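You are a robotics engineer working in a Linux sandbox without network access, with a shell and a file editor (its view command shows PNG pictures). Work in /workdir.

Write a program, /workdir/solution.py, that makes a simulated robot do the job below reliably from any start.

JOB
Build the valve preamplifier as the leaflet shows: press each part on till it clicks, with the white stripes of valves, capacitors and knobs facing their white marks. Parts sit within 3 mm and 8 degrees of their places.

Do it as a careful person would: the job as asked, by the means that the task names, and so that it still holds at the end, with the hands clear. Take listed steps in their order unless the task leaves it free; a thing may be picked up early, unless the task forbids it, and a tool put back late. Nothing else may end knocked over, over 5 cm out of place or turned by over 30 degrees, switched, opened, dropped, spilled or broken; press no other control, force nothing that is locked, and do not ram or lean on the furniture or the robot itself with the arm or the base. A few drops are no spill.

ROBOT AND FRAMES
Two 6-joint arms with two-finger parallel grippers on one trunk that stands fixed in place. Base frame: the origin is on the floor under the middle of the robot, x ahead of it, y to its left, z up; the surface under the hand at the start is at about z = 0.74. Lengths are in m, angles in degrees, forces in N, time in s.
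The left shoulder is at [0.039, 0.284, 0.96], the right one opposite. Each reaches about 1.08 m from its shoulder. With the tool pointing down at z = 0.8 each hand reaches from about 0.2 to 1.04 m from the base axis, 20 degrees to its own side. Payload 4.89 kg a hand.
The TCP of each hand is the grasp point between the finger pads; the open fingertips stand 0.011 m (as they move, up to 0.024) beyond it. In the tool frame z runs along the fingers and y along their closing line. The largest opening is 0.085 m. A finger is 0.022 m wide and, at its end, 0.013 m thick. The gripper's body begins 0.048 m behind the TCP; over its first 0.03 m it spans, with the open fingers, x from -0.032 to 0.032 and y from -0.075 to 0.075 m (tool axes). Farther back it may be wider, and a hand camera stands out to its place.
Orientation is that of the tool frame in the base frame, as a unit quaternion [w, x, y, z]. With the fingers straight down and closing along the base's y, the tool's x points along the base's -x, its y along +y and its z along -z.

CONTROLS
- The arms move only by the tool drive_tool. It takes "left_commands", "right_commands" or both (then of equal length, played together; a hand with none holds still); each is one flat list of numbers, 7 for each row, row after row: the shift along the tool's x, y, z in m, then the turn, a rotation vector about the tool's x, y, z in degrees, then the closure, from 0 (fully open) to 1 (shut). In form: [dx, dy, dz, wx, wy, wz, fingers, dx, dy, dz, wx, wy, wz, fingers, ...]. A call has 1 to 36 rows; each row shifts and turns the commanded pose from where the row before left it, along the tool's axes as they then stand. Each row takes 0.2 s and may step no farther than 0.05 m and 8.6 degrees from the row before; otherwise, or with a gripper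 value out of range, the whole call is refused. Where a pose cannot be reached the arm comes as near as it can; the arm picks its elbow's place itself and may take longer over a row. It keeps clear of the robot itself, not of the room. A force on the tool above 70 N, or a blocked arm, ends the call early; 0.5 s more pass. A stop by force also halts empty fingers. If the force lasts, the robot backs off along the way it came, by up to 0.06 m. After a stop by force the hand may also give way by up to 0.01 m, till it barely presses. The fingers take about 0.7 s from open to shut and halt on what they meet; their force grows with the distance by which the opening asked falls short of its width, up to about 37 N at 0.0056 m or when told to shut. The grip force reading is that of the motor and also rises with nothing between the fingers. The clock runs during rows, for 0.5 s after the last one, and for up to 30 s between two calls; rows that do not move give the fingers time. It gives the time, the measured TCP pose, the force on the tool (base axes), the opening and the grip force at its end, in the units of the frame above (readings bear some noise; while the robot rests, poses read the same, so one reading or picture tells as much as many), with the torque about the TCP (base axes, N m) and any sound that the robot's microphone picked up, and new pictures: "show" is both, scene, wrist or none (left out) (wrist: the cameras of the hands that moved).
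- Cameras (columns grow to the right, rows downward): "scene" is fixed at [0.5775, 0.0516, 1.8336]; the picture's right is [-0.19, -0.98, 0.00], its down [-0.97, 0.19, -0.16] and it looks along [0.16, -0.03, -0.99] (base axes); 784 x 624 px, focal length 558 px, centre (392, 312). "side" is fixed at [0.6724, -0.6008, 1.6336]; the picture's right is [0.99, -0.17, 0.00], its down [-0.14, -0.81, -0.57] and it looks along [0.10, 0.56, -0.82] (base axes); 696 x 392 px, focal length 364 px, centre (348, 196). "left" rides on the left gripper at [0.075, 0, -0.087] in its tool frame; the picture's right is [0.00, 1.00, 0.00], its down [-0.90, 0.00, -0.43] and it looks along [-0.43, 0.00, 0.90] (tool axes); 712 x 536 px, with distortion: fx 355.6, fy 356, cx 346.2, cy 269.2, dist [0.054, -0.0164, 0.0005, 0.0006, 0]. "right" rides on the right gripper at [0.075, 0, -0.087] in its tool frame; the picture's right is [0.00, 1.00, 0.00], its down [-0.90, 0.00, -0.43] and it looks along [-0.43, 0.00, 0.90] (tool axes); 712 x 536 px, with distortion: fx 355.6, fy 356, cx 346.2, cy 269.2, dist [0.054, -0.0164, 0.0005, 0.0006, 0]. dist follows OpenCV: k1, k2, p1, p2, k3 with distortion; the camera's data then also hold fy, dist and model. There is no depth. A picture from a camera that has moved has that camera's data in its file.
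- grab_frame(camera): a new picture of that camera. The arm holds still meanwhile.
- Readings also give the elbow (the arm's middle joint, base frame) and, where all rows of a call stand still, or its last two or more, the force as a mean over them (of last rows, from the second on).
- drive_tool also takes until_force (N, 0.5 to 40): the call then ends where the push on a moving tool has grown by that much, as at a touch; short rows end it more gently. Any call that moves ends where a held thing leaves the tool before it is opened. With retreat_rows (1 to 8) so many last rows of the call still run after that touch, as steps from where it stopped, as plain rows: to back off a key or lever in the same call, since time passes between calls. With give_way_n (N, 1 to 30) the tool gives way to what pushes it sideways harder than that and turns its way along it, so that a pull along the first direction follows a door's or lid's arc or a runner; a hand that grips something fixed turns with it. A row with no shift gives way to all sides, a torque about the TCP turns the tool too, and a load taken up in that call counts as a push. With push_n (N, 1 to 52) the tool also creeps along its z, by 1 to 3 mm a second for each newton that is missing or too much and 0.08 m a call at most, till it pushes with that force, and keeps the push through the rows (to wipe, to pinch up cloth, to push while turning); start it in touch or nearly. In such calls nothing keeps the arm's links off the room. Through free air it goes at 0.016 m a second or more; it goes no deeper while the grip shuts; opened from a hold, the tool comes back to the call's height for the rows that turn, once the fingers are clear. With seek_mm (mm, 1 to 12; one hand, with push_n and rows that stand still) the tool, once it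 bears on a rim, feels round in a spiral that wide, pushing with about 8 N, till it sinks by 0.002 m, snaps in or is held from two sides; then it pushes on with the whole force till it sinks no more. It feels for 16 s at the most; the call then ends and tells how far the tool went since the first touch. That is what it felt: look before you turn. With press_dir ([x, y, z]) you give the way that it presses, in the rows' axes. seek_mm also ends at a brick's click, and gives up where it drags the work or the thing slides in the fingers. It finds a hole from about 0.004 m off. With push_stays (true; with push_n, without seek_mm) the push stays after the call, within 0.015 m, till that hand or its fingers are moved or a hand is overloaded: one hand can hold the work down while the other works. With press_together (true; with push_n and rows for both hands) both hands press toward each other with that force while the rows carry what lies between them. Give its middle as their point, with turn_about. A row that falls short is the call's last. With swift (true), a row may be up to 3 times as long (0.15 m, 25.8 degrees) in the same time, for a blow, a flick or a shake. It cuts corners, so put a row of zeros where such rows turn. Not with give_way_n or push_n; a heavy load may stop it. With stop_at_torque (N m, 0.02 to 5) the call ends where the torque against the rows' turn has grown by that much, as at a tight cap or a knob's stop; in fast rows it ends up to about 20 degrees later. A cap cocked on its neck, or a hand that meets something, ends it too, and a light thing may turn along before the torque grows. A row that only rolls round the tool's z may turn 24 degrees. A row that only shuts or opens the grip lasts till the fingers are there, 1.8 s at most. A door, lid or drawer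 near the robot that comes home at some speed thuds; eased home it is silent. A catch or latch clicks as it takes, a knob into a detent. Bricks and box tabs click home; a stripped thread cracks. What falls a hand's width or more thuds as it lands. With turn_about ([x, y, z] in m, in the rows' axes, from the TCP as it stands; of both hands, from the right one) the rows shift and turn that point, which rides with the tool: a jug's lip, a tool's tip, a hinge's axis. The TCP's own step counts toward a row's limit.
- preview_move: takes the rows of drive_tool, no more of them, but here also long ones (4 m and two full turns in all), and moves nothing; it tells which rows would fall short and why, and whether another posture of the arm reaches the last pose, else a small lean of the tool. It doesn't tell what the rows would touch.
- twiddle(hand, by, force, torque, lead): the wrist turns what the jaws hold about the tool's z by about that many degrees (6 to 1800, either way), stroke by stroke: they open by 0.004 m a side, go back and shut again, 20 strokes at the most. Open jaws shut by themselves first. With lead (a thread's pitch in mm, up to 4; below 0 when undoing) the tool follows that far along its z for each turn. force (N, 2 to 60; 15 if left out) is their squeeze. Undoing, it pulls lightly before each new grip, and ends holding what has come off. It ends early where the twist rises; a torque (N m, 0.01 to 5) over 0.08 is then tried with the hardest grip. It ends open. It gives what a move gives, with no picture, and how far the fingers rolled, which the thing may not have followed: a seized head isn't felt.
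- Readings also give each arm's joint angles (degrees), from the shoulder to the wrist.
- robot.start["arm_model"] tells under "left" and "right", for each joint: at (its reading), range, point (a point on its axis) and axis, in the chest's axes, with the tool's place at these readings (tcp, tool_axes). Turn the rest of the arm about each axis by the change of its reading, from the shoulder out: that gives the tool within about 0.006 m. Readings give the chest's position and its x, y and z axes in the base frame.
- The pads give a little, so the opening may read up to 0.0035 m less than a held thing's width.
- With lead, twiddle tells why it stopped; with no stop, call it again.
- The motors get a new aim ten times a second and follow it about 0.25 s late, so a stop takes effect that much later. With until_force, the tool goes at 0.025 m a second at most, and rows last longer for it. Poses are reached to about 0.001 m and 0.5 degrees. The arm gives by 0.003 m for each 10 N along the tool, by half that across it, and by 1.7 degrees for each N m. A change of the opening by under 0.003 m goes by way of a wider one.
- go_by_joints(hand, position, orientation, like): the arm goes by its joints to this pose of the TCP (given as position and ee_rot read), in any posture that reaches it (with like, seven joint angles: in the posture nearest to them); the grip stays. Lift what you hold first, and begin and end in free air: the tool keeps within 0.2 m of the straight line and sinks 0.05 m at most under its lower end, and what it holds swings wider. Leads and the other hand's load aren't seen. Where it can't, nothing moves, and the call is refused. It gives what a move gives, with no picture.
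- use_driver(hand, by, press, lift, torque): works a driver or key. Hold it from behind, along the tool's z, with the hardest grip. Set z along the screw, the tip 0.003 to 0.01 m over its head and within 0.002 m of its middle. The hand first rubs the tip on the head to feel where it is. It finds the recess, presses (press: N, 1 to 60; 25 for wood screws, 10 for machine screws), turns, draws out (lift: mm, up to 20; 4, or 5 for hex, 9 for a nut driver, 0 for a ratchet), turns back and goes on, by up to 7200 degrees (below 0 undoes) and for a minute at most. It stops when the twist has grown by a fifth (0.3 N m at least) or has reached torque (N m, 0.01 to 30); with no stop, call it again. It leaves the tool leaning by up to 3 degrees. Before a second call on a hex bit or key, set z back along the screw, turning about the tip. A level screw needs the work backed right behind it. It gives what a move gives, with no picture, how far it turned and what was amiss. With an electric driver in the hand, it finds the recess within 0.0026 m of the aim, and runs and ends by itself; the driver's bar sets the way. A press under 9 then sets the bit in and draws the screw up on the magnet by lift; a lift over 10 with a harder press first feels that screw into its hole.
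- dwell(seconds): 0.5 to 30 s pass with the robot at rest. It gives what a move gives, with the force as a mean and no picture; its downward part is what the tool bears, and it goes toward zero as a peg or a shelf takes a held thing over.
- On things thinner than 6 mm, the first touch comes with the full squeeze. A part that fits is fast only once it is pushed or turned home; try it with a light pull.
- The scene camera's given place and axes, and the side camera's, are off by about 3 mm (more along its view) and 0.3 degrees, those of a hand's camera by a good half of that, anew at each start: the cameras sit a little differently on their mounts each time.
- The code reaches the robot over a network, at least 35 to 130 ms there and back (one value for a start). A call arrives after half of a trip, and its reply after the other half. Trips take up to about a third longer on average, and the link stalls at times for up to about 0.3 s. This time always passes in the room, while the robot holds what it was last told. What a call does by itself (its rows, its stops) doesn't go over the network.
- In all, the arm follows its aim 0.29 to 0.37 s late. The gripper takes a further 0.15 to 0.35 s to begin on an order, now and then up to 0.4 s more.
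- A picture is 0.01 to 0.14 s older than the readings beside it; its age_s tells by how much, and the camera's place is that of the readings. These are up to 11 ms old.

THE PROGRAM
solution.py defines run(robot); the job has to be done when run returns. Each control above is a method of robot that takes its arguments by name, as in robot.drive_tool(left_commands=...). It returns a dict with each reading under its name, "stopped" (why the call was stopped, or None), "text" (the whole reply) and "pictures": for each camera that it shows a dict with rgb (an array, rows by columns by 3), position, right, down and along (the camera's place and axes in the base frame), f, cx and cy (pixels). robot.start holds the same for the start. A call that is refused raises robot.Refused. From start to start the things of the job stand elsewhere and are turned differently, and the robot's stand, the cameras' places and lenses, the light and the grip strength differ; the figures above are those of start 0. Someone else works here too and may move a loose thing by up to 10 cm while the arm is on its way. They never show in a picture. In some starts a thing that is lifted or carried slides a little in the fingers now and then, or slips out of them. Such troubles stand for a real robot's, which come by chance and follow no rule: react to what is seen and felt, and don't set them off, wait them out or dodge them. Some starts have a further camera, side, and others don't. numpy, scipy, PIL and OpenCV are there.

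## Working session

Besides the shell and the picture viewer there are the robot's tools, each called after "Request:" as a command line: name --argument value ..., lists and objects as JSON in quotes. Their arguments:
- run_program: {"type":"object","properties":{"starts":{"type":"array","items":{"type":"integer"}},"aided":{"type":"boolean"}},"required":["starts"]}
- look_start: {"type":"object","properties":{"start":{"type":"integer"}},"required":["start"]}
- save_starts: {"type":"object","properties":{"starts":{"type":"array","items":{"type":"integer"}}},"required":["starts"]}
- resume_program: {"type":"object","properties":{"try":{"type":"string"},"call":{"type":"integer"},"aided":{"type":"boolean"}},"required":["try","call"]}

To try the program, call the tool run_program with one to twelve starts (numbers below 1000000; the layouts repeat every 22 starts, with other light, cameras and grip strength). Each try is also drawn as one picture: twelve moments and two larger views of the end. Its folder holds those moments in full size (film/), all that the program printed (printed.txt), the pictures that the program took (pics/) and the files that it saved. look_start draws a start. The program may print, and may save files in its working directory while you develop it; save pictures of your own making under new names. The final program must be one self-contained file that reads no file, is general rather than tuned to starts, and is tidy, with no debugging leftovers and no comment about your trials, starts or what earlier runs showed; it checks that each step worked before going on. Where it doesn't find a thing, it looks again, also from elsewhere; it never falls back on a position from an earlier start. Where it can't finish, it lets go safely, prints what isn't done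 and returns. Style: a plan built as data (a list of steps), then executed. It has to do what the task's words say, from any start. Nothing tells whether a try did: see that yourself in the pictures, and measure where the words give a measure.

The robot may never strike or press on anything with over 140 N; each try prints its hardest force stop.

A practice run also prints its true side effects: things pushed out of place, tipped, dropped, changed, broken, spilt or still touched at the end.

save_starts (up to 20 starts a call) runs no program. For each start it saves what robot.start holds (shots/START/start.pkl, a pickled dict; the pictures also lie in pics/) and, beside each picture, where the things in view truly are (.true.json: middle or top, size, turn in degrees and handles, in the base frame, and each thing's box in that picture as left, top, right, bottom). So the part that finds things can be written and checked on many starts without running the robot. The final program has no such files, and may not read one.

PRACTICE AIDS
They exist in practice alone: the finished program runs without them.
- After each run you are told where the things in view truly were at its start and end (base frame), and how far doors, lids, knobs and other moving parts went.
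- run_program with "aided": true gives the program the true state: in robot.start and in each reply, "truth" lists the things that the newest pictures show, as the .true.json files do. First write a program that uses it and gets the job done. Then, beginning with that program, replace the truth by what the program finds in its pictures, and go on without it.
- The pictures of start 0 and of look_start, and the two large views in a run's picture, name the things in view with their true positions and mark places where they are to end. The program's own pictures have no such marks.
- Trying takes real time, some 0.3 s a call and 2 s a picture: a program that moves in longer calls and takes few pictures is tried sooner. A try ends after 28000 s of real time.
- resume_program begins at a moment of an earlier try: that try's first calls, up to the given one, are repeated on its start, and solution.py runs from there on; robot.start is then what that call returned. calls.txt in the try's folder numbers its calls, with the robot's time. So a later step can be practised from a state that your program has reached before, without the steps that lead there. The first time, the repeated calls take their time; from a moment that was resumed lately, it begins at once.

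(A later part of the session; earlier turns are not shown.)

```bash
cd /workdir && ls -la . src dev && cat src/s1_head.py
```

```text
.:
total 60
drwxr-xr-x  9 agent agent  4096 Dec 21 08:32 .
drwxr-xr-x 22 root  root   4096 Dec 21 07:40 ..
drwxr-xr-x  2 agent agent  4096 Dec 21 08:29 dev
drwxr-xr-x  2 agent agent  4096 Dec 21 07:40 pics
drwxr-xr-x  7 agent agent  4096 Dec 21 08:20 runs
drwxr-xr-x 42 agent agent  4096 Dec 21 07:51 shots
-rw-r--r--  1 agent agent 13035 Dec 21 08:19 solution.py
drwxr-xr-x  2 agent agent  4096 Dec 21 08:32 src
drwxr-xr-x  3 agent agent  4096 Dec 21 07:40 start0
-rw-r--r--  1 agent agent   744 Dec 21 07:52 t2.py
-rw-r--r--  1 agent agent   773 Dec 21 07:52 tools_mont.py
drwxr-xr-x  2 agent agent  4096 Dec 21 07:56 v

dev:
total 60
drwxr-xr-x 2 agent agent 4096 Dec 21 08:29 .
drwxr-xr-x 9 agent agent 4096 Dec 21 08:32 ..
-rw-r--r-- 1 agent agent 3362 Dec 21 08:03 ba0.py
-rw-r--r-- 1 agent agent  260 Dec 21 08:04 cal0.pkl
-rw-r--r-- 1 agent agent 1358 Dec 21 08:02 cam.py
-rw-r--r-- 1 agent agent 2726 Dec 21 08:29 colstat.py
-rw-r--r-- 1 agent agent 1542 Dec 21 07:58 kin.py
-rw-r--r-- 1 agent agent  780 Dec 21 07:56 mont.py
-rw-r--r-- 1 agent agent 1090 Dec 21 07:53 x1.py
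-rw-r--r-- 1 agent agent 1880 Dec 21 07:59 x2.py
-rw-r--r-- 1 agent agent 3116 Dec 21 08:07 x3.py
-rw-r--r-- 1 agent agent 5769 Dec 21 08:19 x4.py
-rw-r--r-- 1 agent agent 3667 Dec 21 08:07 xch.py
-rw-r--r-- 1 agent agent 2057 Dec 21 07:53 xlib.py

src:
total 52
drwxr-xr-x 2 agent agent  4096 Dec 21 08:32 .
drwxr-xr-x 9 agent agent  4096 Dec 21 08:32 ..
-rw-r--r-- 1 agent agent  4468 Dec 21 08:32 s1_head.py
-rw-r--r-- 1 agent agent 12689 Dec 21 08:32 s2_geometry.py
-rw-r--r-- 1 agent agent 18787 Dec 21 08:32 s3_vision.py
"""Builds the valve preamplifier as its leaflet shows.

PLAN lists the leaflet's steps. For each one the robot finds a loose part, looks at it
closely, plans a grip that suits both the part's place and its seat (by way of a resting
place where no single grip does), carries it over, presses it home and checks the result.

Poses are 4 x 4 matrices; lengths are in m, angles in degrees, forces in N. A part's frame
lies in the middle of its body's underside, with z up its axis and x toward its white stripe
or label. The chassis's frame lies on the table, with x to its right and y to its back.
"""
import itertools
from dataclasses import dataclass, field, replace
from functools import lru_cache

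import cv2
import numpy as np
from scipy.optimize import least_squares
from scipy.spatial.transform import Rotation


# ------------------------------------------------------------------ the kit and the plan

@dataclass(frozen=True)
class Kind:
    name: str
    colour: str
    half: tuple            # half the body's size along x and y
    height: float
    pins: float = 0.0      # how far the pins stand out below the body
    entry: float = 0.0     # height over its seat at which it begins to engage
    grips: tuple = ()      # (height on the axis, depth behind the fingertips, cost)
    is_round: bool = True
    is_marked: bool = True


VALVE = Kind('valve', 'dark', (0.015, 0.015), 0.070, 0.011, 0.011,
             ((0.017, 0.009, 0.0), (0.042, 0.015, 0.3), (0.030, 0.004, 1.5)))
SHIELD = Kind('shield', 'copper', (0.0218, 0.0218), 0.068, 0.0, 0.0135,
              ((0.054, 0.014, 0.0), (0.061, 0.008, 0.5), (0.034, 0.010, 1.5)), is_marked=False)
INPUT = Kind('green transformer', 'green', (0.0187, 0.0227), 0.058, 0.011, 0.011,
             ((0.037, 0.015, 0.0), (0.048, 0.010, 0.5), (0.029, 0.008, 1.0)), is_round=False)
OUTPUT = replace(INPUT, name='yellow transformer', colour='yellow')
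CAPACITOR = Kind('capacitor', 'blue', (0.0132, 0.0132), 0.042, 0.011, 0.011,
                 ((0.026, 0.015, 0.0), (0.030, 0.008, 0.7), (0.024, 0.003, 1.5), (0.021, 0.0, 2.0)))
BLACK_KNOB = Kind('black knob', 'dark', (0.017, 0.017), 0.020, 0.0, 0.012,
                  ((0.014, 0.009, 0.0), (0.0165, 0.008, 0.3), (0.013, 0.002, 1.5)))
RED_KNOB = replace(BLACK_KNOB, name='red knob', colour='red', half=(0.013, 0.013))
KINDS = (CAPACITOR, INPUT, OUTPUT, RED_KNOB, SHIELD, BLACK_KNOB, VALVE)

CHASSIS = Kind('chassis', 'steel', (0.150, 0.090), 0.055, is_round=False)
BOARD = Kind('board', 'teak', (0.138, 0.068), 0.016, is_round=False)
LEAFLET = Kind('leaflet', 'paper', (0.200, 0.150), 0.004, is_round=False)

DECK, SOCKET_TOP = CHASSIS.height, 0.0685
BACK_ROW, MIDDLE_ROW, FRONT_ROW = 0.0521, -0.0039, -0.0557
FRONT, BACK = -90.0, 90.0
BOARD_HOLES = ((-0.1052, 0.036, 0.009), (-0.0348, 0.036, 0.009), (0.0451, 0.036, 0.0145),
               (-0.1052, -0.036, 0.011), (-0.0348, -0.036, 0.011), (0.0355, -0.036, 0.011),
               (0.1085, -0.036, 0.0145))


@dataclass(frozen=True)
class Step:
    name: str
    kind: Kind
    seat: tuple            # where the part's frame ends, in the chassis's frame
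    faces: float           # where its stripe or label then points
    after: str = ''        # a step that this one would make impossible


PLAN = [
    Step('valve V2', VALVE, (0.0, BACK_ROW, SOCKET_TOP), FRONT),
    Step('valve V1', VALVE, (-0.058, BACK_ROW, SOCKET_TOP), FRONT),
    Step('valve V3', VALVE, (0.058, BACK_ROW, SOCKET_TOP), FRONT),
    Step('shield V2', SHIELD, (0.0, BACK_ROW, DECK), FRONT, after='valve V2'),
    Step('shield V1', SHIELD, (-0.058, BACK_ROW, DECK), FRONT, after='valve V1'),
    Step('shield V3', SHIELD, (0.058, BACK_ROW, DECK), FRONT, after='valve V3'),
    Step('transformer INPUT', INPUT, (-0.118, BACK_ROW, SOCKET_TOP), FRONT),
    Step('transformer OUTPUT', OUTPUT, (0.118, BACK_ROW, SOCKET_TOP), FRONT),
    Step('left capacitor', CAPACITOR, (-0.088, MIDDLE_ROW, SOCKET_TOP), FRONT),
    Step('right capacitor', CAPACITOR, (0.088, MIDDLE_ROW, SOCKET_TOP), FRONT),
    Step('knob BASS', RED_KNOB, (-0.040, FRONT_ROW, DECK + 0.002), BACK),
    Step('knob TREBLE', RED_KNOB, (0.040, FRONT_ROW, DECK + 0.002), BACK),
    Step('knob GAIN', BLACK_KNOB, (-0.112, FRONT_ROW, DECK + 0.002), BACK),
    Step('knob LEVEL', BLACK_KNOB, (0.112, FRONT_ROW, DECK + 0.002), BACK),
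]

TABLE = 0.74
X, Y, Z = np.eye(3)


class Setback(Exception):
    """Something did not go as planned; the robot takes stock and tries again."""
```

```bash
cd /workdir && cat src/s2_geometry.py
```

```text
# ------------------------------------------------------------------ poses and solids

def turn(axis, degrees):
    """Rotation matrices about one axis, for one angle or for many."""
    angles = np.radians(np.asarray(degrees, float))
    flat = Rotation.from_rotvec(angles.reshape(-1, 1) * axis).as_matrix()
    return flat.reshape(angles.shape + (3, 3))


def pose_at(position, rotation=np.eye(3)):
    position, rotation = np.asarray(position, float), np.asarray(rotation, float)
    pose = np.zeros(np.broadcast_shapes(position.shape[:-1], rotation.shape[:-2]) + (4, 4))
    pose[..., :3, :3], pose[..., :3, 3], pose[..., 3, 3] = rotation, position, 1.0
    return pose


def shifted(pose, offset):
    return pose_at(pose[..., :3, 3] + offset, pose[..., :3, :3])


def spun(pose, degrees):
    return pose @ pose_at(np.zeros(3), turn(Z, degrees))


def twisted(pose, twist, pivot):
    """The pose turned about a pivot by twist[3:] (radians) and shifted by twist[:3]."""
    rotation = Rotation.from_rotvec(twist[3:]).as_matrix()
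    return pose_at(pivot + twist[:3] - rotation @ pivot, rotation) @ pose


def apply(pose, points):
    return np.asarray(points) @ pose[:3, :3].T + pose[:3, 3]


def local(pose, points):
    return (np.asarray(points) - pose[:3, 3]) @ pose[:3, :3]


def inverse(pose):
    return np.linalg.inv(pose)


def length(vectors):
    return np.sqrt(np.sum(np.square(vectors), axis=-1))


def unit(vectors):
    return vectors / (length(vectors)[..., None] + 1e-12)


def radial(degrees):
    angles = np.radians(np.asarray(degrees, float))
    return np.stack([np.cos(angles), np.sin(angles), np.zeros_like(angles)], axis=-1)


def bearing(vectors):
    return np.degrees(np.arctan2(vectors[..., 1], vectors[..., 0]))


def wrapped(degrees):
    return (degrees + 180.0) % 360.0 - 180.0


def angle_between(a, b):
    return np.degrees(np.arccos(np.clip(np.sum(unit(a) * unit(b), axis=-1), -1.0, 1.0)))


def difference(a, b):
    """Distance and angle between two poses."""
    angle = Rotation.from_matrix(a[:3, :3].T @ b[:3, :3]).magnitude()
    return length(a[:3, 3] - b[:3, 3]), np.degrees(angle)


def ramp(value, low, high):
    return np.clip((value - low) / (high - low), 0.0, 1.0)


class Solid:
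    """A box, or a cylinder along its z, from z = low to z = high in the given frame."""

    def __init__(self, frame, half, low, high, is_round=False):
        self.pose = frame @ pose_at([0.0, 0.0, (low + high) / 2])
        self.half = np.array([*half, (high - low) / 2])
        self.is_round = is_round
        self.centre = self.pose[:3, 3]
        self.extent = np.abs(self.pose[:3, :3]) @ self.half

    def distance(self, points):
        inner = np.abs(local(self.pose, points))
        over = inner - self.half
        if self.is_round:
            over = np.stack([length(inner[..., :2]) - self.half[0], over[..., 2]], axis=-1)
        return length(np.maximum(over, 0.0)) + np.minimum(over.max(axis=-1), 0.0)

    def hides(self, eye, points):
        """Which points lie behind this solid, seen from the eye."""
        start = local(self.pose, eye)
        way = local(self.pose, points) - start + 1e-12
        near, far = (-self.half - start) / way, (self.half - start) / way
        enter, leave = np.minimum(near, far), np.maximum(near, far)
        if self.is_round:
            a, b = np.sum(way[..., :2] ** 2, axis=-1), way[..., :2] @ start[:2]
            root = np.sqrt(np.maximum(b * b - a * (start[:2] @ start[:2] - self.half[0] ** 2), 0.0))
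            enter[..., :2], leave[..., :2] = ((-b - root) / a)[..., None], ((-b + root) / a)[..., None]
        enter, leave = enter.max(axis=-1), leave.min(axis=-1)
        return (enter < leave) & (leave > 0.0) & (enter < 1.0 - 0.002 / length(way))

    def corners(self):
        return apply(self.pose, np.array(list(itertools.product((-1, 1), repeat=3))) * self.half)

    def skin(self, spacing):
        """Points spread over the surface."""
        ticks = [np.linspace(-1, 1, int(np.ceil(2 * half / spacing)) + 1) for half in self.half]
        grid = np.array(list(itertools.product(*ticks)))
        grid = grid[np.abs(grid).max(axis=1) == 1]
        if self.is_round:
            grid[:, :2] = unit(grid[:, :2]) * np.abs(grid[:, :2]).max(axis=1, keepdims=True)
        return apply(self.pose, grid * self.half)


@dataclass(eq=False)
class Thing:
    kind: Kind
    pose: np.ndarray
    seen_from: float = np.inf      # distance of the look that gave the pose
    knows_top: bool = False        # which end is its top
    knows_face: bool = False       # which way its stripe or label points
    blank_sides: list = field(default_factory=list)   # directions from which no stripe showed
    setbacks: int = 0

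    @property
    def centre(self):
        return apply(self.pose, [0.0, 0.0, self.kind.height / 2])

    @property
    def is_upright(self):
        return self.pose[2, 2] > 0.98

    def solids(self):
        kind = self.kind
        solids = [Solid(self.pose, kind.half, 0.0, kind.height, kind.is_round)]
        if kind.pins:
            solids.append(Solid(self.pose, (0.008, 0.008), -kind.pins, 0.0, True))
        if kind is CHASSIS:
            halves = {VALVE: (0.0195, 0.0195), INPUT: (0.023, 0.017), OUTPUT: (0.023, 0.017),
                      CAPACITOR: (0.0135, 0.0135), RED_KNOB: (0.004, 0.004), BLACK_KNOB: (0.004, 0.004)}
            solids += [Solid(self.pose @ pose_at([*step.seat[:2], 0.0]), halves[step.kind], DECK,
                             SOCKET_TOP, step.kind.is_round) for step in PLAN if step.kind in halves]
        return solids


def solids_of(things):
    return [solid for thing in things for solid in thing.solids()]


def clearance(points, radii, solids, enough=0.03):
    """For each set of balls (sets x balls x 3), its least distance to the table and the solids."""
    gaps = np.minimum(points[..., 2] - radii - TABLE, enough)
    low, high = (points - radii[:, None]).min(axis=(0, 1)), (points + radii[:, None]).max(axis=(0, 1))
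    reach = radii + enough
    x, y, z = (np.ascontiguousarray(points[..., axis]) for axis in range(3))
    for solid in solids:
        centre, extent = solid.centre, solid.extent
        if np.any(centre + extent + enough < low) or np.any(centre - extent - enough > high):
            continue
        near = np.nonzero((z < centre[2] + extent[2] + reach) & (np.abs(x - centre[0]) < extent[0] + reach)
                          & (np.abs(y - centre[1]) < extent[1] + reach))
        gaps[near] = np.minimum(gaps[near], solid.distance(points[near]) - radii[near[1]])
    return gaps.min(axis=1)


# ------------------------------------------------------------------ the arms and the grippers

SIDES = {'left': 1.0, 'right': -1.0}
UPPER_ARM, FOREARM, WRIST, FLANGE, SIDESTEP = 0.425, 0.392, 0.100, 0.242, 0.134
JOINT_LOW = np.array([-100.0, -60.0, 12.0, -40.0, 22.0, -170.0])
JOINT_HIGH = np.array([70.0, 100.0, 150.0, 255.0, 158.0, 170.0])
FULL_OPENING = 0.0853
CAMERA_SEAT, CAMERA_AXIS = np.array([0.075, 0.0, -0.087]), np.array([-0.4307, 0.0, 0.9025])
DOWNWARD = np.diag([1.0, -1.0, -1.0])


def shoulder(hand):
    return np.array([0.06, 0.42 * SIDES[hand], 0.96])


def forward_kinematics(hand, joints):
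    """Tool poses for sets of six joint angles, and the corners of the arm from the elbow out."""
    side, joints = SIDES[hand], np.asarray(joints, float)
    swing, lift, bend, pitch, sway, roll = np.moveaxis(joints, -1, 0)
    ahead, across = radial(-side * swing), radial(90.0 - side * swing)

    def mix(degrees, first, second):
        angles = np.radians(degrees)[..., None]
        return np.cos(angles) * first + np.sin(angles) * second

    elbow = shoulder(hand) + UPPER_ARM * mix(lift, Z, ahead)
    forearm_end = elbow + FOREARM * mix(lift + bend, Z, ahead)
    link = mix(lift + bend - pitch + 90.0, Z, ahead)
    knee = forearm_end - side * SIDESTEP * across
    wrist = knee + WRIST * link
    along = mix(sway, -side * across, np.cross(across, link))
    sideways = mix(-side * roll, -link, np.cross(link, along))
    rotation = np.stack([sideways, np.cross(along, sideways), along], axis=-1)
    return pose_at(wrist + FLANGE * along, rotation), np.stack([elbow, forearm_end, knee, wrist], axis=-2)


def inverse_kinematics(hand, poses):
    """Joint angles with the elbow up and the wrist unflipped; out of reach, the elbow's is zero."""
    side, along = SIDES[hand], poses[..., :3, 2]
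    wrist = poses[..., :3, 3] - FLANGE * along - shoulder(hand)
    heading = bearing(wrist) + np.degrees(np.arcsin(np.clip(side * SIDESTEP / length(wrist[..., :2]), -1, 1)))
    ahead, across = radial(heading), radial(heading + 90.0)
    link = unit(np.cross(along, across))
    end = wrist - WRIST * link
    out, up = np.sum(end * ahead, axis=-1), end[..., 2]
    cosine = (out ** 2 + up ** 2 - UPPER_ARM ** 2 - FOREARM ** 2) / (2 * UPPER_ARM * FOREARM)
    bend = np.arccos(np.clip(cosine, -1.0, 1.0))
    lift = np.arctan2(out, up) - np.arctan2(FOREARM * np.sin(bend), UPPER_ARM + FOREARM * np.cos(bend))
    pitch = lift + bend - np.arctan2(-link[..., 2], np.sum(link * ahead, axis=-1))
    sway = np.radians(angle_between(along, -side * across))
    sideways = poses[..., :3, 0]
    roll = -side * np.arctan2(np.sum(sideways * np.cross(link, along), axis=-1), -np.sum(sideways * link, axis=-1))
    return np.degrees(np.stack([-side * np.radians(heading), lift, bend, pitch, sway, roll], axis=-1))


def within_limits(joints):
    return np.all((joints >= JOINT_LOW) & (joints <= JOINT_HIGH), axis=-1)


def fingertip(width):
    """How far the fingertips stand beyond the tool's centre at this opening."""
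    return np.sqrt(0.057 ** 2 - (width / 2 - 0.0065) ** 2) - 0.033


def finger_solids(tool, width, tip):
    """Pad, back, knuckle, horn and inner link of both fingers."""
    solids = []
    for side in (-1.0, 1.0):
        for half_x, inner, outer, low, high in ((0.011, 0.0, 0.007, -0.0375, 0.0),
                                                (0.0075, 0.007, 0.0145, -0.038, -0.006),
                                                (0.0165, 0.001, 0.015, -0.051, -0.035),
                                                (0.014, 0.015, 0.033, -0.060, -0.043)):
            frame = tool @ pose_at([0.0, side * (width + inner + outer) / 2, tip])
            solids.append(Solid(frame, (half_x, (outer - inner) / 2), low, high))
        root, end = np.array([0.0, side * 0.014, -0.080]), np.array([0.0, side * (width / 2 + 0.007), tip - 0.047])
        along = unit(end - root)
        frame = tool @ pose_at(root, np.stack([X, np.cross(along, X), along], axis=1))
        solids.append(Solid(frame, (0.0195, 0.0065), 0.0, length(end - root)))
    return solids


@lru_cache(maxsize=None)
def hand_balls(width, tip):
    """Balls that outline the gripper and its camera, in the tool's frame: centres and radii."""
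    fingers = finger_solids(np.eye(4), width, tip)
    skin = np.vstack([solid.skin(0.008 if index % 5 < 2 else 0.015) for index, solid in enumerate(fingers)])
    skin = skin[np.min([solid.distance(skin) for solid in fingers], axis=0) > -0.001]
    balls = [(*point, 0.0) for point in skin]
    for side in (-1.0, 1.0):
        balls += [(x, side * (0.070 - 0.0015 * n), -0.041 - 0.012 * n, 0.008)
                  for x in (-0.005, 0.005) for n in range(5)]
        balls += [(x, side * y, -0.060, 0.012) for x in (-0.010, 0.010) for y in (0.006, 0.018)]
        balls += [(x, side * 0.022, -0.080, 0.022) for x in (-0.012, 0.012)]
        balls += [(-0.043, side * 0.004, z, 0.017) for z in (-0.096, -0.112)]
    balls += [(0.0, 0.0, z, 0.041) for z in np.arange(-0.115, -0.29, -0.025)]
    balls += [(0.082, 0.0, -0.101, 0.023), (0.055, 0.0, -0.117, 0.012)]
    balls = np.array(balls)
    return balls[:, :3], balls[:, 3]


def arm_balls(hand, joints):
    """Balls along the forearm and the wrist, in the base frame: centres and radii."""
    corners = forward_kinematics(hand, joints)[1]
    shares = [(0, share) for share in np.linspace(0.0, 1.0, 7)] + [(1, -0.3), (1, 0.5), (1, 1.0), (2, -0.3), (2, 1.1)]
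    centres = [corners[..., n, :] * (1 - share) + corners[..., n + 1, :] * share for n, share in shares]
    return np.stack(centres, axis=-2), np.full(len(shares), 0.055)


def robot_balls(hand, tools, joints, width, tip=None):
    """Balls round the whole arm for each of the tool poses."""
    centres, radii = hand_balls(round(width, 3), round(fingertip(width) if tip is None else tip, 4))
    arm_centres, arm_radii = arm_balls(hand, joints)
    centres = centres @ np.swapaxes(tools[:, :3, :3], 1, 2) + tools[:, None, :3, 3]
    return np.concatenate([centres, arm_centres], axis=1), np.concatenate([radii, arm_radii])
```

```bash
cd /workdir && cat src/s3_vision.py
```

```text
# ------------------------------------------------------------------ pictures

def is_neutral_dark(red, blue, light):
    return (ramp(-light, 0.28, 0.55) * ramp(-red, -0.30, -0.15) * ramp(blue, -0.45, -0.25)
            * ramp(-blue, -0.55, -0.42) * ramp(red + 0.9 * blue, -0.35, -0.2))


# How like a colour a pixel is, from its log ratios red/green and blue/green and its log
# brightness, each taken against the table's wood.
COLOURS = {
    'blue': lambda red, blue, light: ramp(blue, 0.40, 0.54),
    'green': lambda red, blue, light: ramp(-red - 0.9 * blue, 0.12, 0.26) * ramp(-red, 0.15, 0.3),
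    'red': lambda red, blue, light: ramp(red + blue, 0.22, 0.4) * ramp(red, 0.1, 0.25),
    'yellow': lambda red, blue, light: (ramp(-blue - 1.5 * red, 0.1, 0.28) * ramp(-blue, 0.1, 0.25)
                                        * ramp(red, -0.2, -0.1) * ramp(light, -1.5, -1.1)),
    'copper': lambda red, blue, light: ramp(red + 0.12 * blue, 0.17, 0.27) * ramp(-red - blue, -0.25, -0.1),
    'dark': is_neutral_dark,
    'steel': lambda red, blue, light: ramp(blue, 0.22, 0.29) * ramp(-blue, -0.55, -0.45) * ramp(light, -0.7, -0.45),
    'paper': lambda red, blue, light: ramp(blue, 0.09, 0.15) * ramp(-red, 0.02, 0.07) * ramp(light, -0.3, -0.12),
    'teak': lambda red, blue, light: ramp(red + 0.6 * blue, 0.035, 0.075) * ramp(-red, -0.35, -0.25),
    'wood': lambda red, blue, light: ramp(-np.hypot(red, blue), -0.22, -0.12) * ramp(light, -0.65, -0.45),
}


def wood_colour(rgb):
    """The table's colour in a picture (logs of r, g, b) and the share of the picture that shows it."""
    logs = np.log(rgb[::3, ::3].reshape(-1, 3) + 4.0)
    red, blue = logs[:, 0] - logs[:, 1], logs[:, 2] - logs[:, 1]
    wood = (red > 0.12) & (red < 0.42) & (blue > -0.62) & (blue < -0.26) & (logs[:, 1] > np.log(90.0))
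    return (np.median(logs[wood], axis=0) if wood.any() else np.log([190.0, 142.0, 96.0])), wood.mean()


class View:
    """One picture and its camera. 'mount' corrects the camera's given pose, in its own axes."""

    def __init__(self, picture, mount=np.zeros(6), wood=None):
        self.rgb = np.asarray(picture['rgb'], np.float32)
        self.size = np.array(self.rgb.shape[1::-1])
        axes = np.stack([picture['right'], picture['down'], picture['along']], axis=1)
        self.given_pose = pose_at(picture['position'], axes)
        self.focal = np.array([picture['f'], picture.get('fy', picture['f'])])
        self.middle = np.array([picture['cx'], picture['cy']]) - 0.5
        self.distortion = np.array(picture.get('dist', np.zeros(5)), float)
        self.wood = wood_colour(self.rgb)[0] if wood is None else wood
        self.screens = []                                   # solids of the robot that block the sight
        self.usable = np.ones(self.rgb.shape[:2], np.float32)
        self.maps = {}
        self.remount(mount)

    def remount(self, mount):
        self.pose = self.given_pose @ pose_at(mount[:3], Rotation.from_rotvec(mount[3:]).as_matrix())
        self.eye = self.pose[:3, 3]

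    def project(self, points):
        inner = local(self.pose, points)
        depth = np.maximum(inner[..., 2], 1e-3)
        x, y = np.clip(inner[..., 0] / depth, -1.6, 1.6), np.clip(inner[..., 1] / depth, -1.6, 1.6)
        k1, k2, p1, p2, k3 = self.distortion
        square = x * x + y * y
        gain = 1 + square * (k1 + square * (k2 + square * k3))
        return self.middle + self.focal * np.stack([x * gain + 2 * p1 * x * y + p2 * (square + 2 * x * x),
                                                    y * gain + 2 * p2 * x * y + p1 * (square + 2 * y * y)], axis=-1)

    def on_level(self, pixels, height):
        """Where the rays through these pixels meet a level plane."""
        flat = (np.reshape(pixels, (-1, 1, 2)) - self.middle) / self.focal
        flat = cv2.undistortPoints(flat, np.eye(3), self.distortion).reshape(-1, 2)
        rays = np.c_[flat, np.ones(len(flat))] @ self.pose[:3, :3].T
        points = self.eye + rays * ((height - self.eye[2]) / np.minimum(rays[:, 2], -1e-3))[:, None]
        return points.reshape(np.shape(pixels)[:-1] + (3,))

    def scale(self, point):
        """Pixels to the metre at a point."""
        return self.focal[0] / max(local(self.pose, point)[2], 0.03)

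    def likeness(self, colour):
        if colour not in self.maps:
            logs = np.log(cv2.GaussianBlur(self.rgb, (0, 0), 0.6) + 4.0) - self.wood.astype(np.float32)
            red, green, blue = np.moveaxis(logs, -1, 0)
            self.maps[colour] = COLOURS[colour](red - green, blue - green, green).astype(np.float32)
        return self.maps[colour]

    def slopes(self):
        """The picture's gradients along columns and rows, as shares of its local brightness."""
        if 'slopes' not in self.maps:
            smooth = cv2.GaussianBlur(self.rgb, (0, 0), 0.8)
            level = 8.0 * (cv2.GaussianBlur(self.rgb.mean(axis=2), (0, 0), 2.0)[..., None] + 30.0)
            self.maps['slopes'] = [cv2.Sobel(smooth, cv2.CV_32F, *order) / level for order in ((1, 0), (0, 1))]
        return self.maps['slopes']

    def edge_strength(self, pixels, normals):
        along_x, along_y = (sample(slope, pixels) for slope in self.slopes())
        return length(along_x * normals[..., :1] + along_y * normals[..., 1:])

    def sees(self, points, solids=()):
        pixels = self.project(points)
        seen = np.all((pixels > 3) & (pixels < self.size - 4), axis=-1) & (sample(self.usable, pixels) > 0.5)
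        middle = points.reshape(-1, 3).mean(axis=0)
        spread, way = length(points - middle).max(), unit(middle - self.eye)
        for solid in (*self.screens, *solids):
            if length(np.cross(solid.centre - self.eye, way)) < spread + length(solid.half):
                seen &= ~solid.hides(self.eye, points)
        return seen

    def blot(self, mask, points, margin=0):
        """Clears the mask where the hull of these points shows."""
        hull = cv2.convexHull(self.project(points).round().astype(np.int32))
        cv2.fillConvexPoly(mask, hull, 0)
        if margin:
            cv2.polylines(mask, [hull], True, 0, 2 * int(np.ceil(margin)))


def sample(image, pixels):
    """The image's values at pixel positions, in an array of any shape."""
    flat = np.asarray(pixels, np.float32).reshape(-1, 2)
    grid = np.resize(flat, (len(flat) // 1024 + 1, 1024, 2)) if len(flat) else np.zeros((1, 1, 2), np.float32)
    values = cv2.remap(image, grid, None, cv2.INTER_LINEAR, borderMode=cv2.BORDER_REPLICATE)
    return values.reshape((-1,) + image.shape[2:])[:len(flat)].reshape(np.shape(pixels)[:-1] + image.shape[2:])


def square_grid(reach, step):
    ticks = np.arange(-int(reach / step), int(reach / step) + 1) * step
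    return np.stack(np.meshgrid(ticks, ticks), axis=-1)


# ------------------------------------------------------------------ the outlines of things

RING = radial(np.arange(0.0, 360.0, 7.5))
VALVE_BASE, VALVE_GLASS = 0.021, 0.014


def rim_edges(eye, radius, height, is_end_seen, centre=np.zeros(3)):
    """A cylinder's rim as rows of: point, tangent, outward direction, whether it is on the silhouette."""
    facing = RING @ (eye - centre) > radius
    rows = np.c_[centre + RING * radius + height * Z, np.cross(Z, RING), RING, facing != is_end_seen]
    return rows[facing | is_end_seen]


def flank_edges(eye, radius, low, high):
    spread = np.degrees(np.arccos(min(radius / length(eye[:2] + 1e-9), 1.0)))
    heights = np.arange(low + 0.002, high - 0.001, 0.002) if spread > 20.0 else []
    return np.reshape([np.r_[outward * radius + height * Z, Z, outward, 1.0]
                       for outward in radial(bearing(eye) + np.array([-spread, spread])) for height in heights], (-1, 10))


def box_edges(eye, half, height, rounding, spacing):
    half, middle, rows = np.array([*half, height / 2]), height / 2 * Z, []
    for along, first, second in ((0, 1, 2), (1, 2, 0), (2, 0, 1)):
        for signs in itertools.product((-1, 1), repeat=2):
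            normals = np.eye(3)[[first, second]] * np.array(signs)[:, None]
            seen = normals @ (eye - middle) > half[[first, second]]
            if seen.any():
                tangent, corner = np.eye(3)[along], middle + normals.sum(axis=0) * (half - rounding)
                outward = unit(np.cross(tangent, eye - corner)) if not seen.all() else unit(normals.sum(axis=0))
                outward = outward * np.sign(outward @ normals.sum(axis=0))
                offsets = np.linspace(-1, 1, int(2 * half[along] / spacing) + 1) * (half[along] - 0.003)
                rows += [np.r_[corner + outward * rounding + offset * tangent, tangent, outward, not seen.all()]
                         for offset in offsets]
    return np.reshape(rows, (-1, 10))


def valve_edges(eye):
    dome = (VALVE.height - VALVE_GLASS) * Z
    way, distance = unit(eye - dome), length(eye - dome)
    first = unit(np.cross(way, Z + 1e-3 * X))
    outward = RING[:, :1] * first + RING[:, 1:2] * np.cross(way, first)
    sine = VALVE_GLASS / distance
    points = dome + VALVE_GLASS * (sine * way + np.sqrt(1 - sine ** 2) * outward)
    crown = np.c_[points, np.cross(way, outward), outward, np.ones(len(RING))][points[:, 2] > dome[2]]
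    collar = rim_edges(eye, VALVE.half[0], VALVE_BASE, False)
    collar[:, 9] = 0.0
    body = np.vstack([rim_edges(eye, VALVE.half[0], 0.0, eye[2] < 0.0), collar,
                      flank_edges(eye, VALVE.half[0], 0.0, VALVE_BASE),
                      flank_edges(eye, VALVE_GLASS, VALVE_BASE, dome[2])[::2]])
    behind = (length(np.cross(dome - eye, unit(body[:, :3] - eye))) < VALVE_GLASS - 0.0005) & (eye[2] > dome[2])
    return np.vstack([crown, body[~behind]])


def edges_of(kind, eye):
    """The edges that a thing shows to an eye, in its own frame."""
    if kind is VALVE:
        return valve_edges(eye)
    if kind is BOARD:
        return np.vstack([box_edges(eye, kind.half, kind.height, 0.0, 0.008)]
                         + [rim_edges(eye, radius, kind.height, True, np.array([x, y, 0.0]))[::2] * np.r_[np.ones(9), 0]
                            for x, y, radius in BOARD_HOLES])
    if not kind.is_round:
        return box_edges(eye, kind.half, kind.height, 0.0015, 0.003 if kind.pins else 0.01)
    radius = kind.half[0]
    return np.vstack([rim_edges(eye, radius, 0.0, eye[2] < 0.0), flank_edges(eye, radius, 0.0, kind.height),
                      rim_edges(eye, radius, kind.height, eye[2] > kind.height)])


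class Outline:
    """The edges of a thing at a pose that a view shows."""

    def __init__(self, view, kind, pose, solids=()):
        rows = edges_of(kind, local(pose, view.eye))
        points = apply(pose, rows[:, :3])
        seen = view.sees(points, solids)
        self.share = seen.mean()
        rows, self.points = rows[seen], points[seen]
        self.pixels = view.project(self.points)
        tangent = unit(view.project(self.points + 1e-4 * rows[:, 3:6] @ pose[:3, :3].T) - self.pixels)
        self.normals = tangent[:, ::-1] * [1.0, -1.0]
        middle = apply(pose, [0.0, 0.0, kind.height / 2])
        self.normals *= np.where(np.sum(self.normals * (self.pixels - view.project(middle)), axis=1) < 0, -1, 1)[:, None]
        self.outer = rows[:, 9] > 0.5
        self.span = 2 * min(*kind.half, 0.02) * view.scale(middle)


def match(view, kind, outline, shifts=np.zeros((1, 2))):
    """How well an outline, shifted in the picture, lies on edges and round the thing's colour (0 to 1)."""
    if outline.outer.sum() < 8:
        return np.zeros(len(shifts))
    pixels = outline.pixels + shifts[:, None]
    edge = ramp(view.edge_strength(pixels, outline.normals), 0.008, 0.05).mean(axis=1)
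    likeness, normals = view.likeness(kind.colour), outline.normals[outline.outer]
    if kind is SHIELD:
        likeness = view.maps.setdefault('tube', np.maximum(likeness, 0.5 * view.likeness('dark')))
    near, deep, outside = (sample(likeness, pixels[:, outline.outer] + normals * offset).mean(axis=1)
                           for offset in (-max(0.08 * outline.span, 1.2), -0.3 * outline.span, max(0.1 * outline.span, 2.0)))
    return 0.45 * edge + 0.55 * np.maximum(0.6 * near + 0.4 * deep - 0.7 * outside, 0.0)


def search(view, kind, pose, reach, solids=()):
    """The best level shift of a pose within a reach, with its match."""
    outline = Outline(view, kind, pose, solids)
    if outline.share < 0.3:
        return 0.0, pose
    middle = apply(pose, [0.0, 0.0, kind.height / 2])
    reach = reach * view.scale(middle)
    shifts = square_grid(reach, max(reach / 7.0, 1.0)).reshape(-1, 2)
    scores = match(view, kind, outline, shifts)
    best = np.argmax(scores)
    return scores[best], shifted(pose, view.on_level(view.project(middle) + shifts[best], middle[2]) - middle)


LEVEL_FREEDOM = np.diag([0.005, 0.005, 0.0, 0.0, 0.0, 0.1])
FULL_FREEDOM = np.diag([0.005, 0.005, 0.004, 0.15, 0.15, 0.15])


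def snap_to_edges(view, kind, pose, freedom, solids=(), ranges=(4.0, 3.0, 2.0, 1.5, 1.5)):
    """Moves a pose till its outline lies on the picture's edges.

    The columns of 'freedom' are the twists that it may make, each of a likely size.
    """
    start, pivot, amounts = pose, apply(pose, [0.0, 0.0, kind.height / 2]), np.zeros(freedom.shape[1])
    for reach in ranges:
        outline = Outline(view, kind, pose, solids)
        if len(outline.points) < 12:
            break
        offsets, normals = np.arange(-reach - 0.5, reach + 0.6, 0.25), outline.normals[:, None]
        strength = view.edge_strength(outline.pixels[:, None] + offsets[:, None] * normals, normals)
        is_peak = (strength[:, 1:-1] >= strength[:, :-2]) & (strength[:, 1:-1] > strength[:, 2:])
        merit = is_peak * np.sqrt(strength[:, 1:-1]) * np.exp(-0.5 * (offsets[1:-1] / reach) ** 2)
        peak = merit.argmax(axis=1) + 1
        around = np.take_along_axis(strength, np.clip(peak[:, None] + np.arange(-4, 5), 0, len(offsets) - 1), axis=1)
        bulk = np.maximum(around - 0.8 * around[:, 4:5], 1e-9)
        misses = offsets[peak] + 0.25 * (bulk @ np.arange(-4, 5)) / bulk.sum(axis=1)
        trust = is_peak.any(axis=1) * ramp(around[:, 4], 0.008, 0.05) * np.where(outline.outer, 1.0, 0.5)
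        motions = freedom[:3].T[:, None] + np.cross(freedom[3:].T[:, None], outline.points - pivot)
        jacobian = np.sum((view.project(outline.points + 0.01 * motions) - outline.pixels) * outline.normals, axis=-1).T * 100
        step = np.zeros_like(amounts)
        for _ in range(4):
            weights = trust / (1 + ((misses - jacobian @ step) / (0.3 * reach)) ** 2)
            step = np.linalg.solve(jacobian.T @ (jacobian * weights[:, None]) + np.eye(len(step)),
                                   jacobian.T @ (weights * misses) - amounts)
        amounts += step
        pose = twisted(start, freedom @ amounts, pivot)
    return match(view, kind, Outline(view, kind, pose, solids))[0], pose


# ------------------------------------------------------------------ stripes, labels and ends

def patch_likeness(view, kind, pose, centre, normal, half, solids):
    """How much a flat patch of a part shows the part's colour; None where it is not in sight."""
    across = unit(np.cross(normal, Z + 1e-3 * X))
    grid = square_grid(half, half / 3).reshape(-1, 2)
    points = apply(pose, centre + grid[:, :1] * across + grid[:, 1:] * np.cross(normal, across))
    seen = view.sees(points, solids)
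    facing = unit(local(pose, view.eye) - centre) @ normal
    if seen.mean() < 0.4 or facing < 0.15 or facing * view.scale(points[0]) < 330.0:
        return None
    return sample(view.likeness(kind.colour), view.project(points[seen])).mean()


def end_verdict(view, kind, pose, solids):
    """Whether the pose has the part's top at the right end: True, False or None."""
    if kind in (VALVE, SHIELD):
        return True
    if kind in (RED_KNOB, BLACK_KNOB):
        return None
    for centre, normal in ((kind.height * Z, Z), (0.0 * Z, -Z)):
        likeness = patch_likeness(view, kind, pose, centre, normal, 0.007, solids)
        if likeness is not None and abs(likeness - 0.5) > 0.15:
            is_coloured_end = (normal[2] < 0) if kind is CAPACITOR else (normal[2] > 0)
            return (likeness > 0.5) == is_coloured_end
    return None


def label_angle(view, kind, pose, solids):
    """By how much a transformer's pose must spin to face its label, or None."""
    for side in (1.0, -1.0):
        likeness = patch_likeness(view, kind, pose, side * kind.half[0] * X + 0.031 * Z, side * X, 0.008, solids)
        if likeness is not None and abs(likeness - 0.65) > 0.15:
            return 0.0 if (likeness < 0.65) == (side > 0) else 180.0
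    return None


def stripe_angle(view, kind, pose, solids):
    """By how much a round part's pose must spin to face its stripe, or None; and the blank directions."""
    radius, eye = kind.half[0], local(pose, view.eye)
    angles = np.arange(0.0, 360.0, 1.5)
    outward = radial(angles)[:, None, None]
    if kind in (RED_KNOB, BLACK_KNOB):
        stripe, tracks = 0.0025, [(np.linspace(0.4 * radius, radius - 0.0015, 8), np.full(8, kind.height + 0.0004), True)]
    else:
        top = VALVE_BASE if kind is VALVE else kind.height
        stripe, tracks = 0.0046, [(np.full(8, radius + 0.0003), np.linspace(0.003, top - 0.003, 8), False)]
    channel = view.rgb[..., 0 if kind is CAPACITOR else 1].copy()
    best, blank = None, np.zeros(len(angles), bool)
    for radii, heights, is_on_top in tracks:
        lateral = np.array([-0.5 * stripe - 0.0016, -0.25 * stripe, 0.0, 0.25 * stripe, 0.5 * stripe + 0.0016])
        around = radial(angles[:, None, None] + np.degrees(lateral / radii[:, None]))
        points = around * radii[:, None, None] + heights[:, None, None] * Z
        facing = np.sum(unit(eye - points) * (Z if is_on_top else around), axis=-1)
        world = apply(pose, points)
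        seen = np.all(view.sees(world, solids) & (facing > 0.12), axis=2)
        pixels = view.project(world)
        seen &= length(pixels[:, :, 3] - pixels[:, :, 1]) > 1.0
        values = np.log(sample(channel, pixels) + 12.0)
        contrast = values[..., 1:4].mean(axis=2) - values[..., [0, 4]].max(axis=2)
        count = seen.sum(axis=1)
        ordered = np.sort(np.where(seen, contrast, np.inf), axis=1)
        score = np.where(count >= 3, ordered[np.arange(len(angles)), count // 3], 0.0)
        blank |= (count >= 4) & (np.median(facing[..., 2], axis=1) > 0.3)
        peak = np.argmax(score)
        if score[peak] > 0.3:
            offsets = np.arange(-12, 13)
            weights = np.maximum(score[(peak + offsets) % len(angles)] - 0.3 * score[peak], 0.0)
            best = angles[peak] + 1.5 * (weights @ offsets) / weights.sum()
    return best, (radial(angles[blank]) @ pose[:3, :3].T if best is None else [])
```

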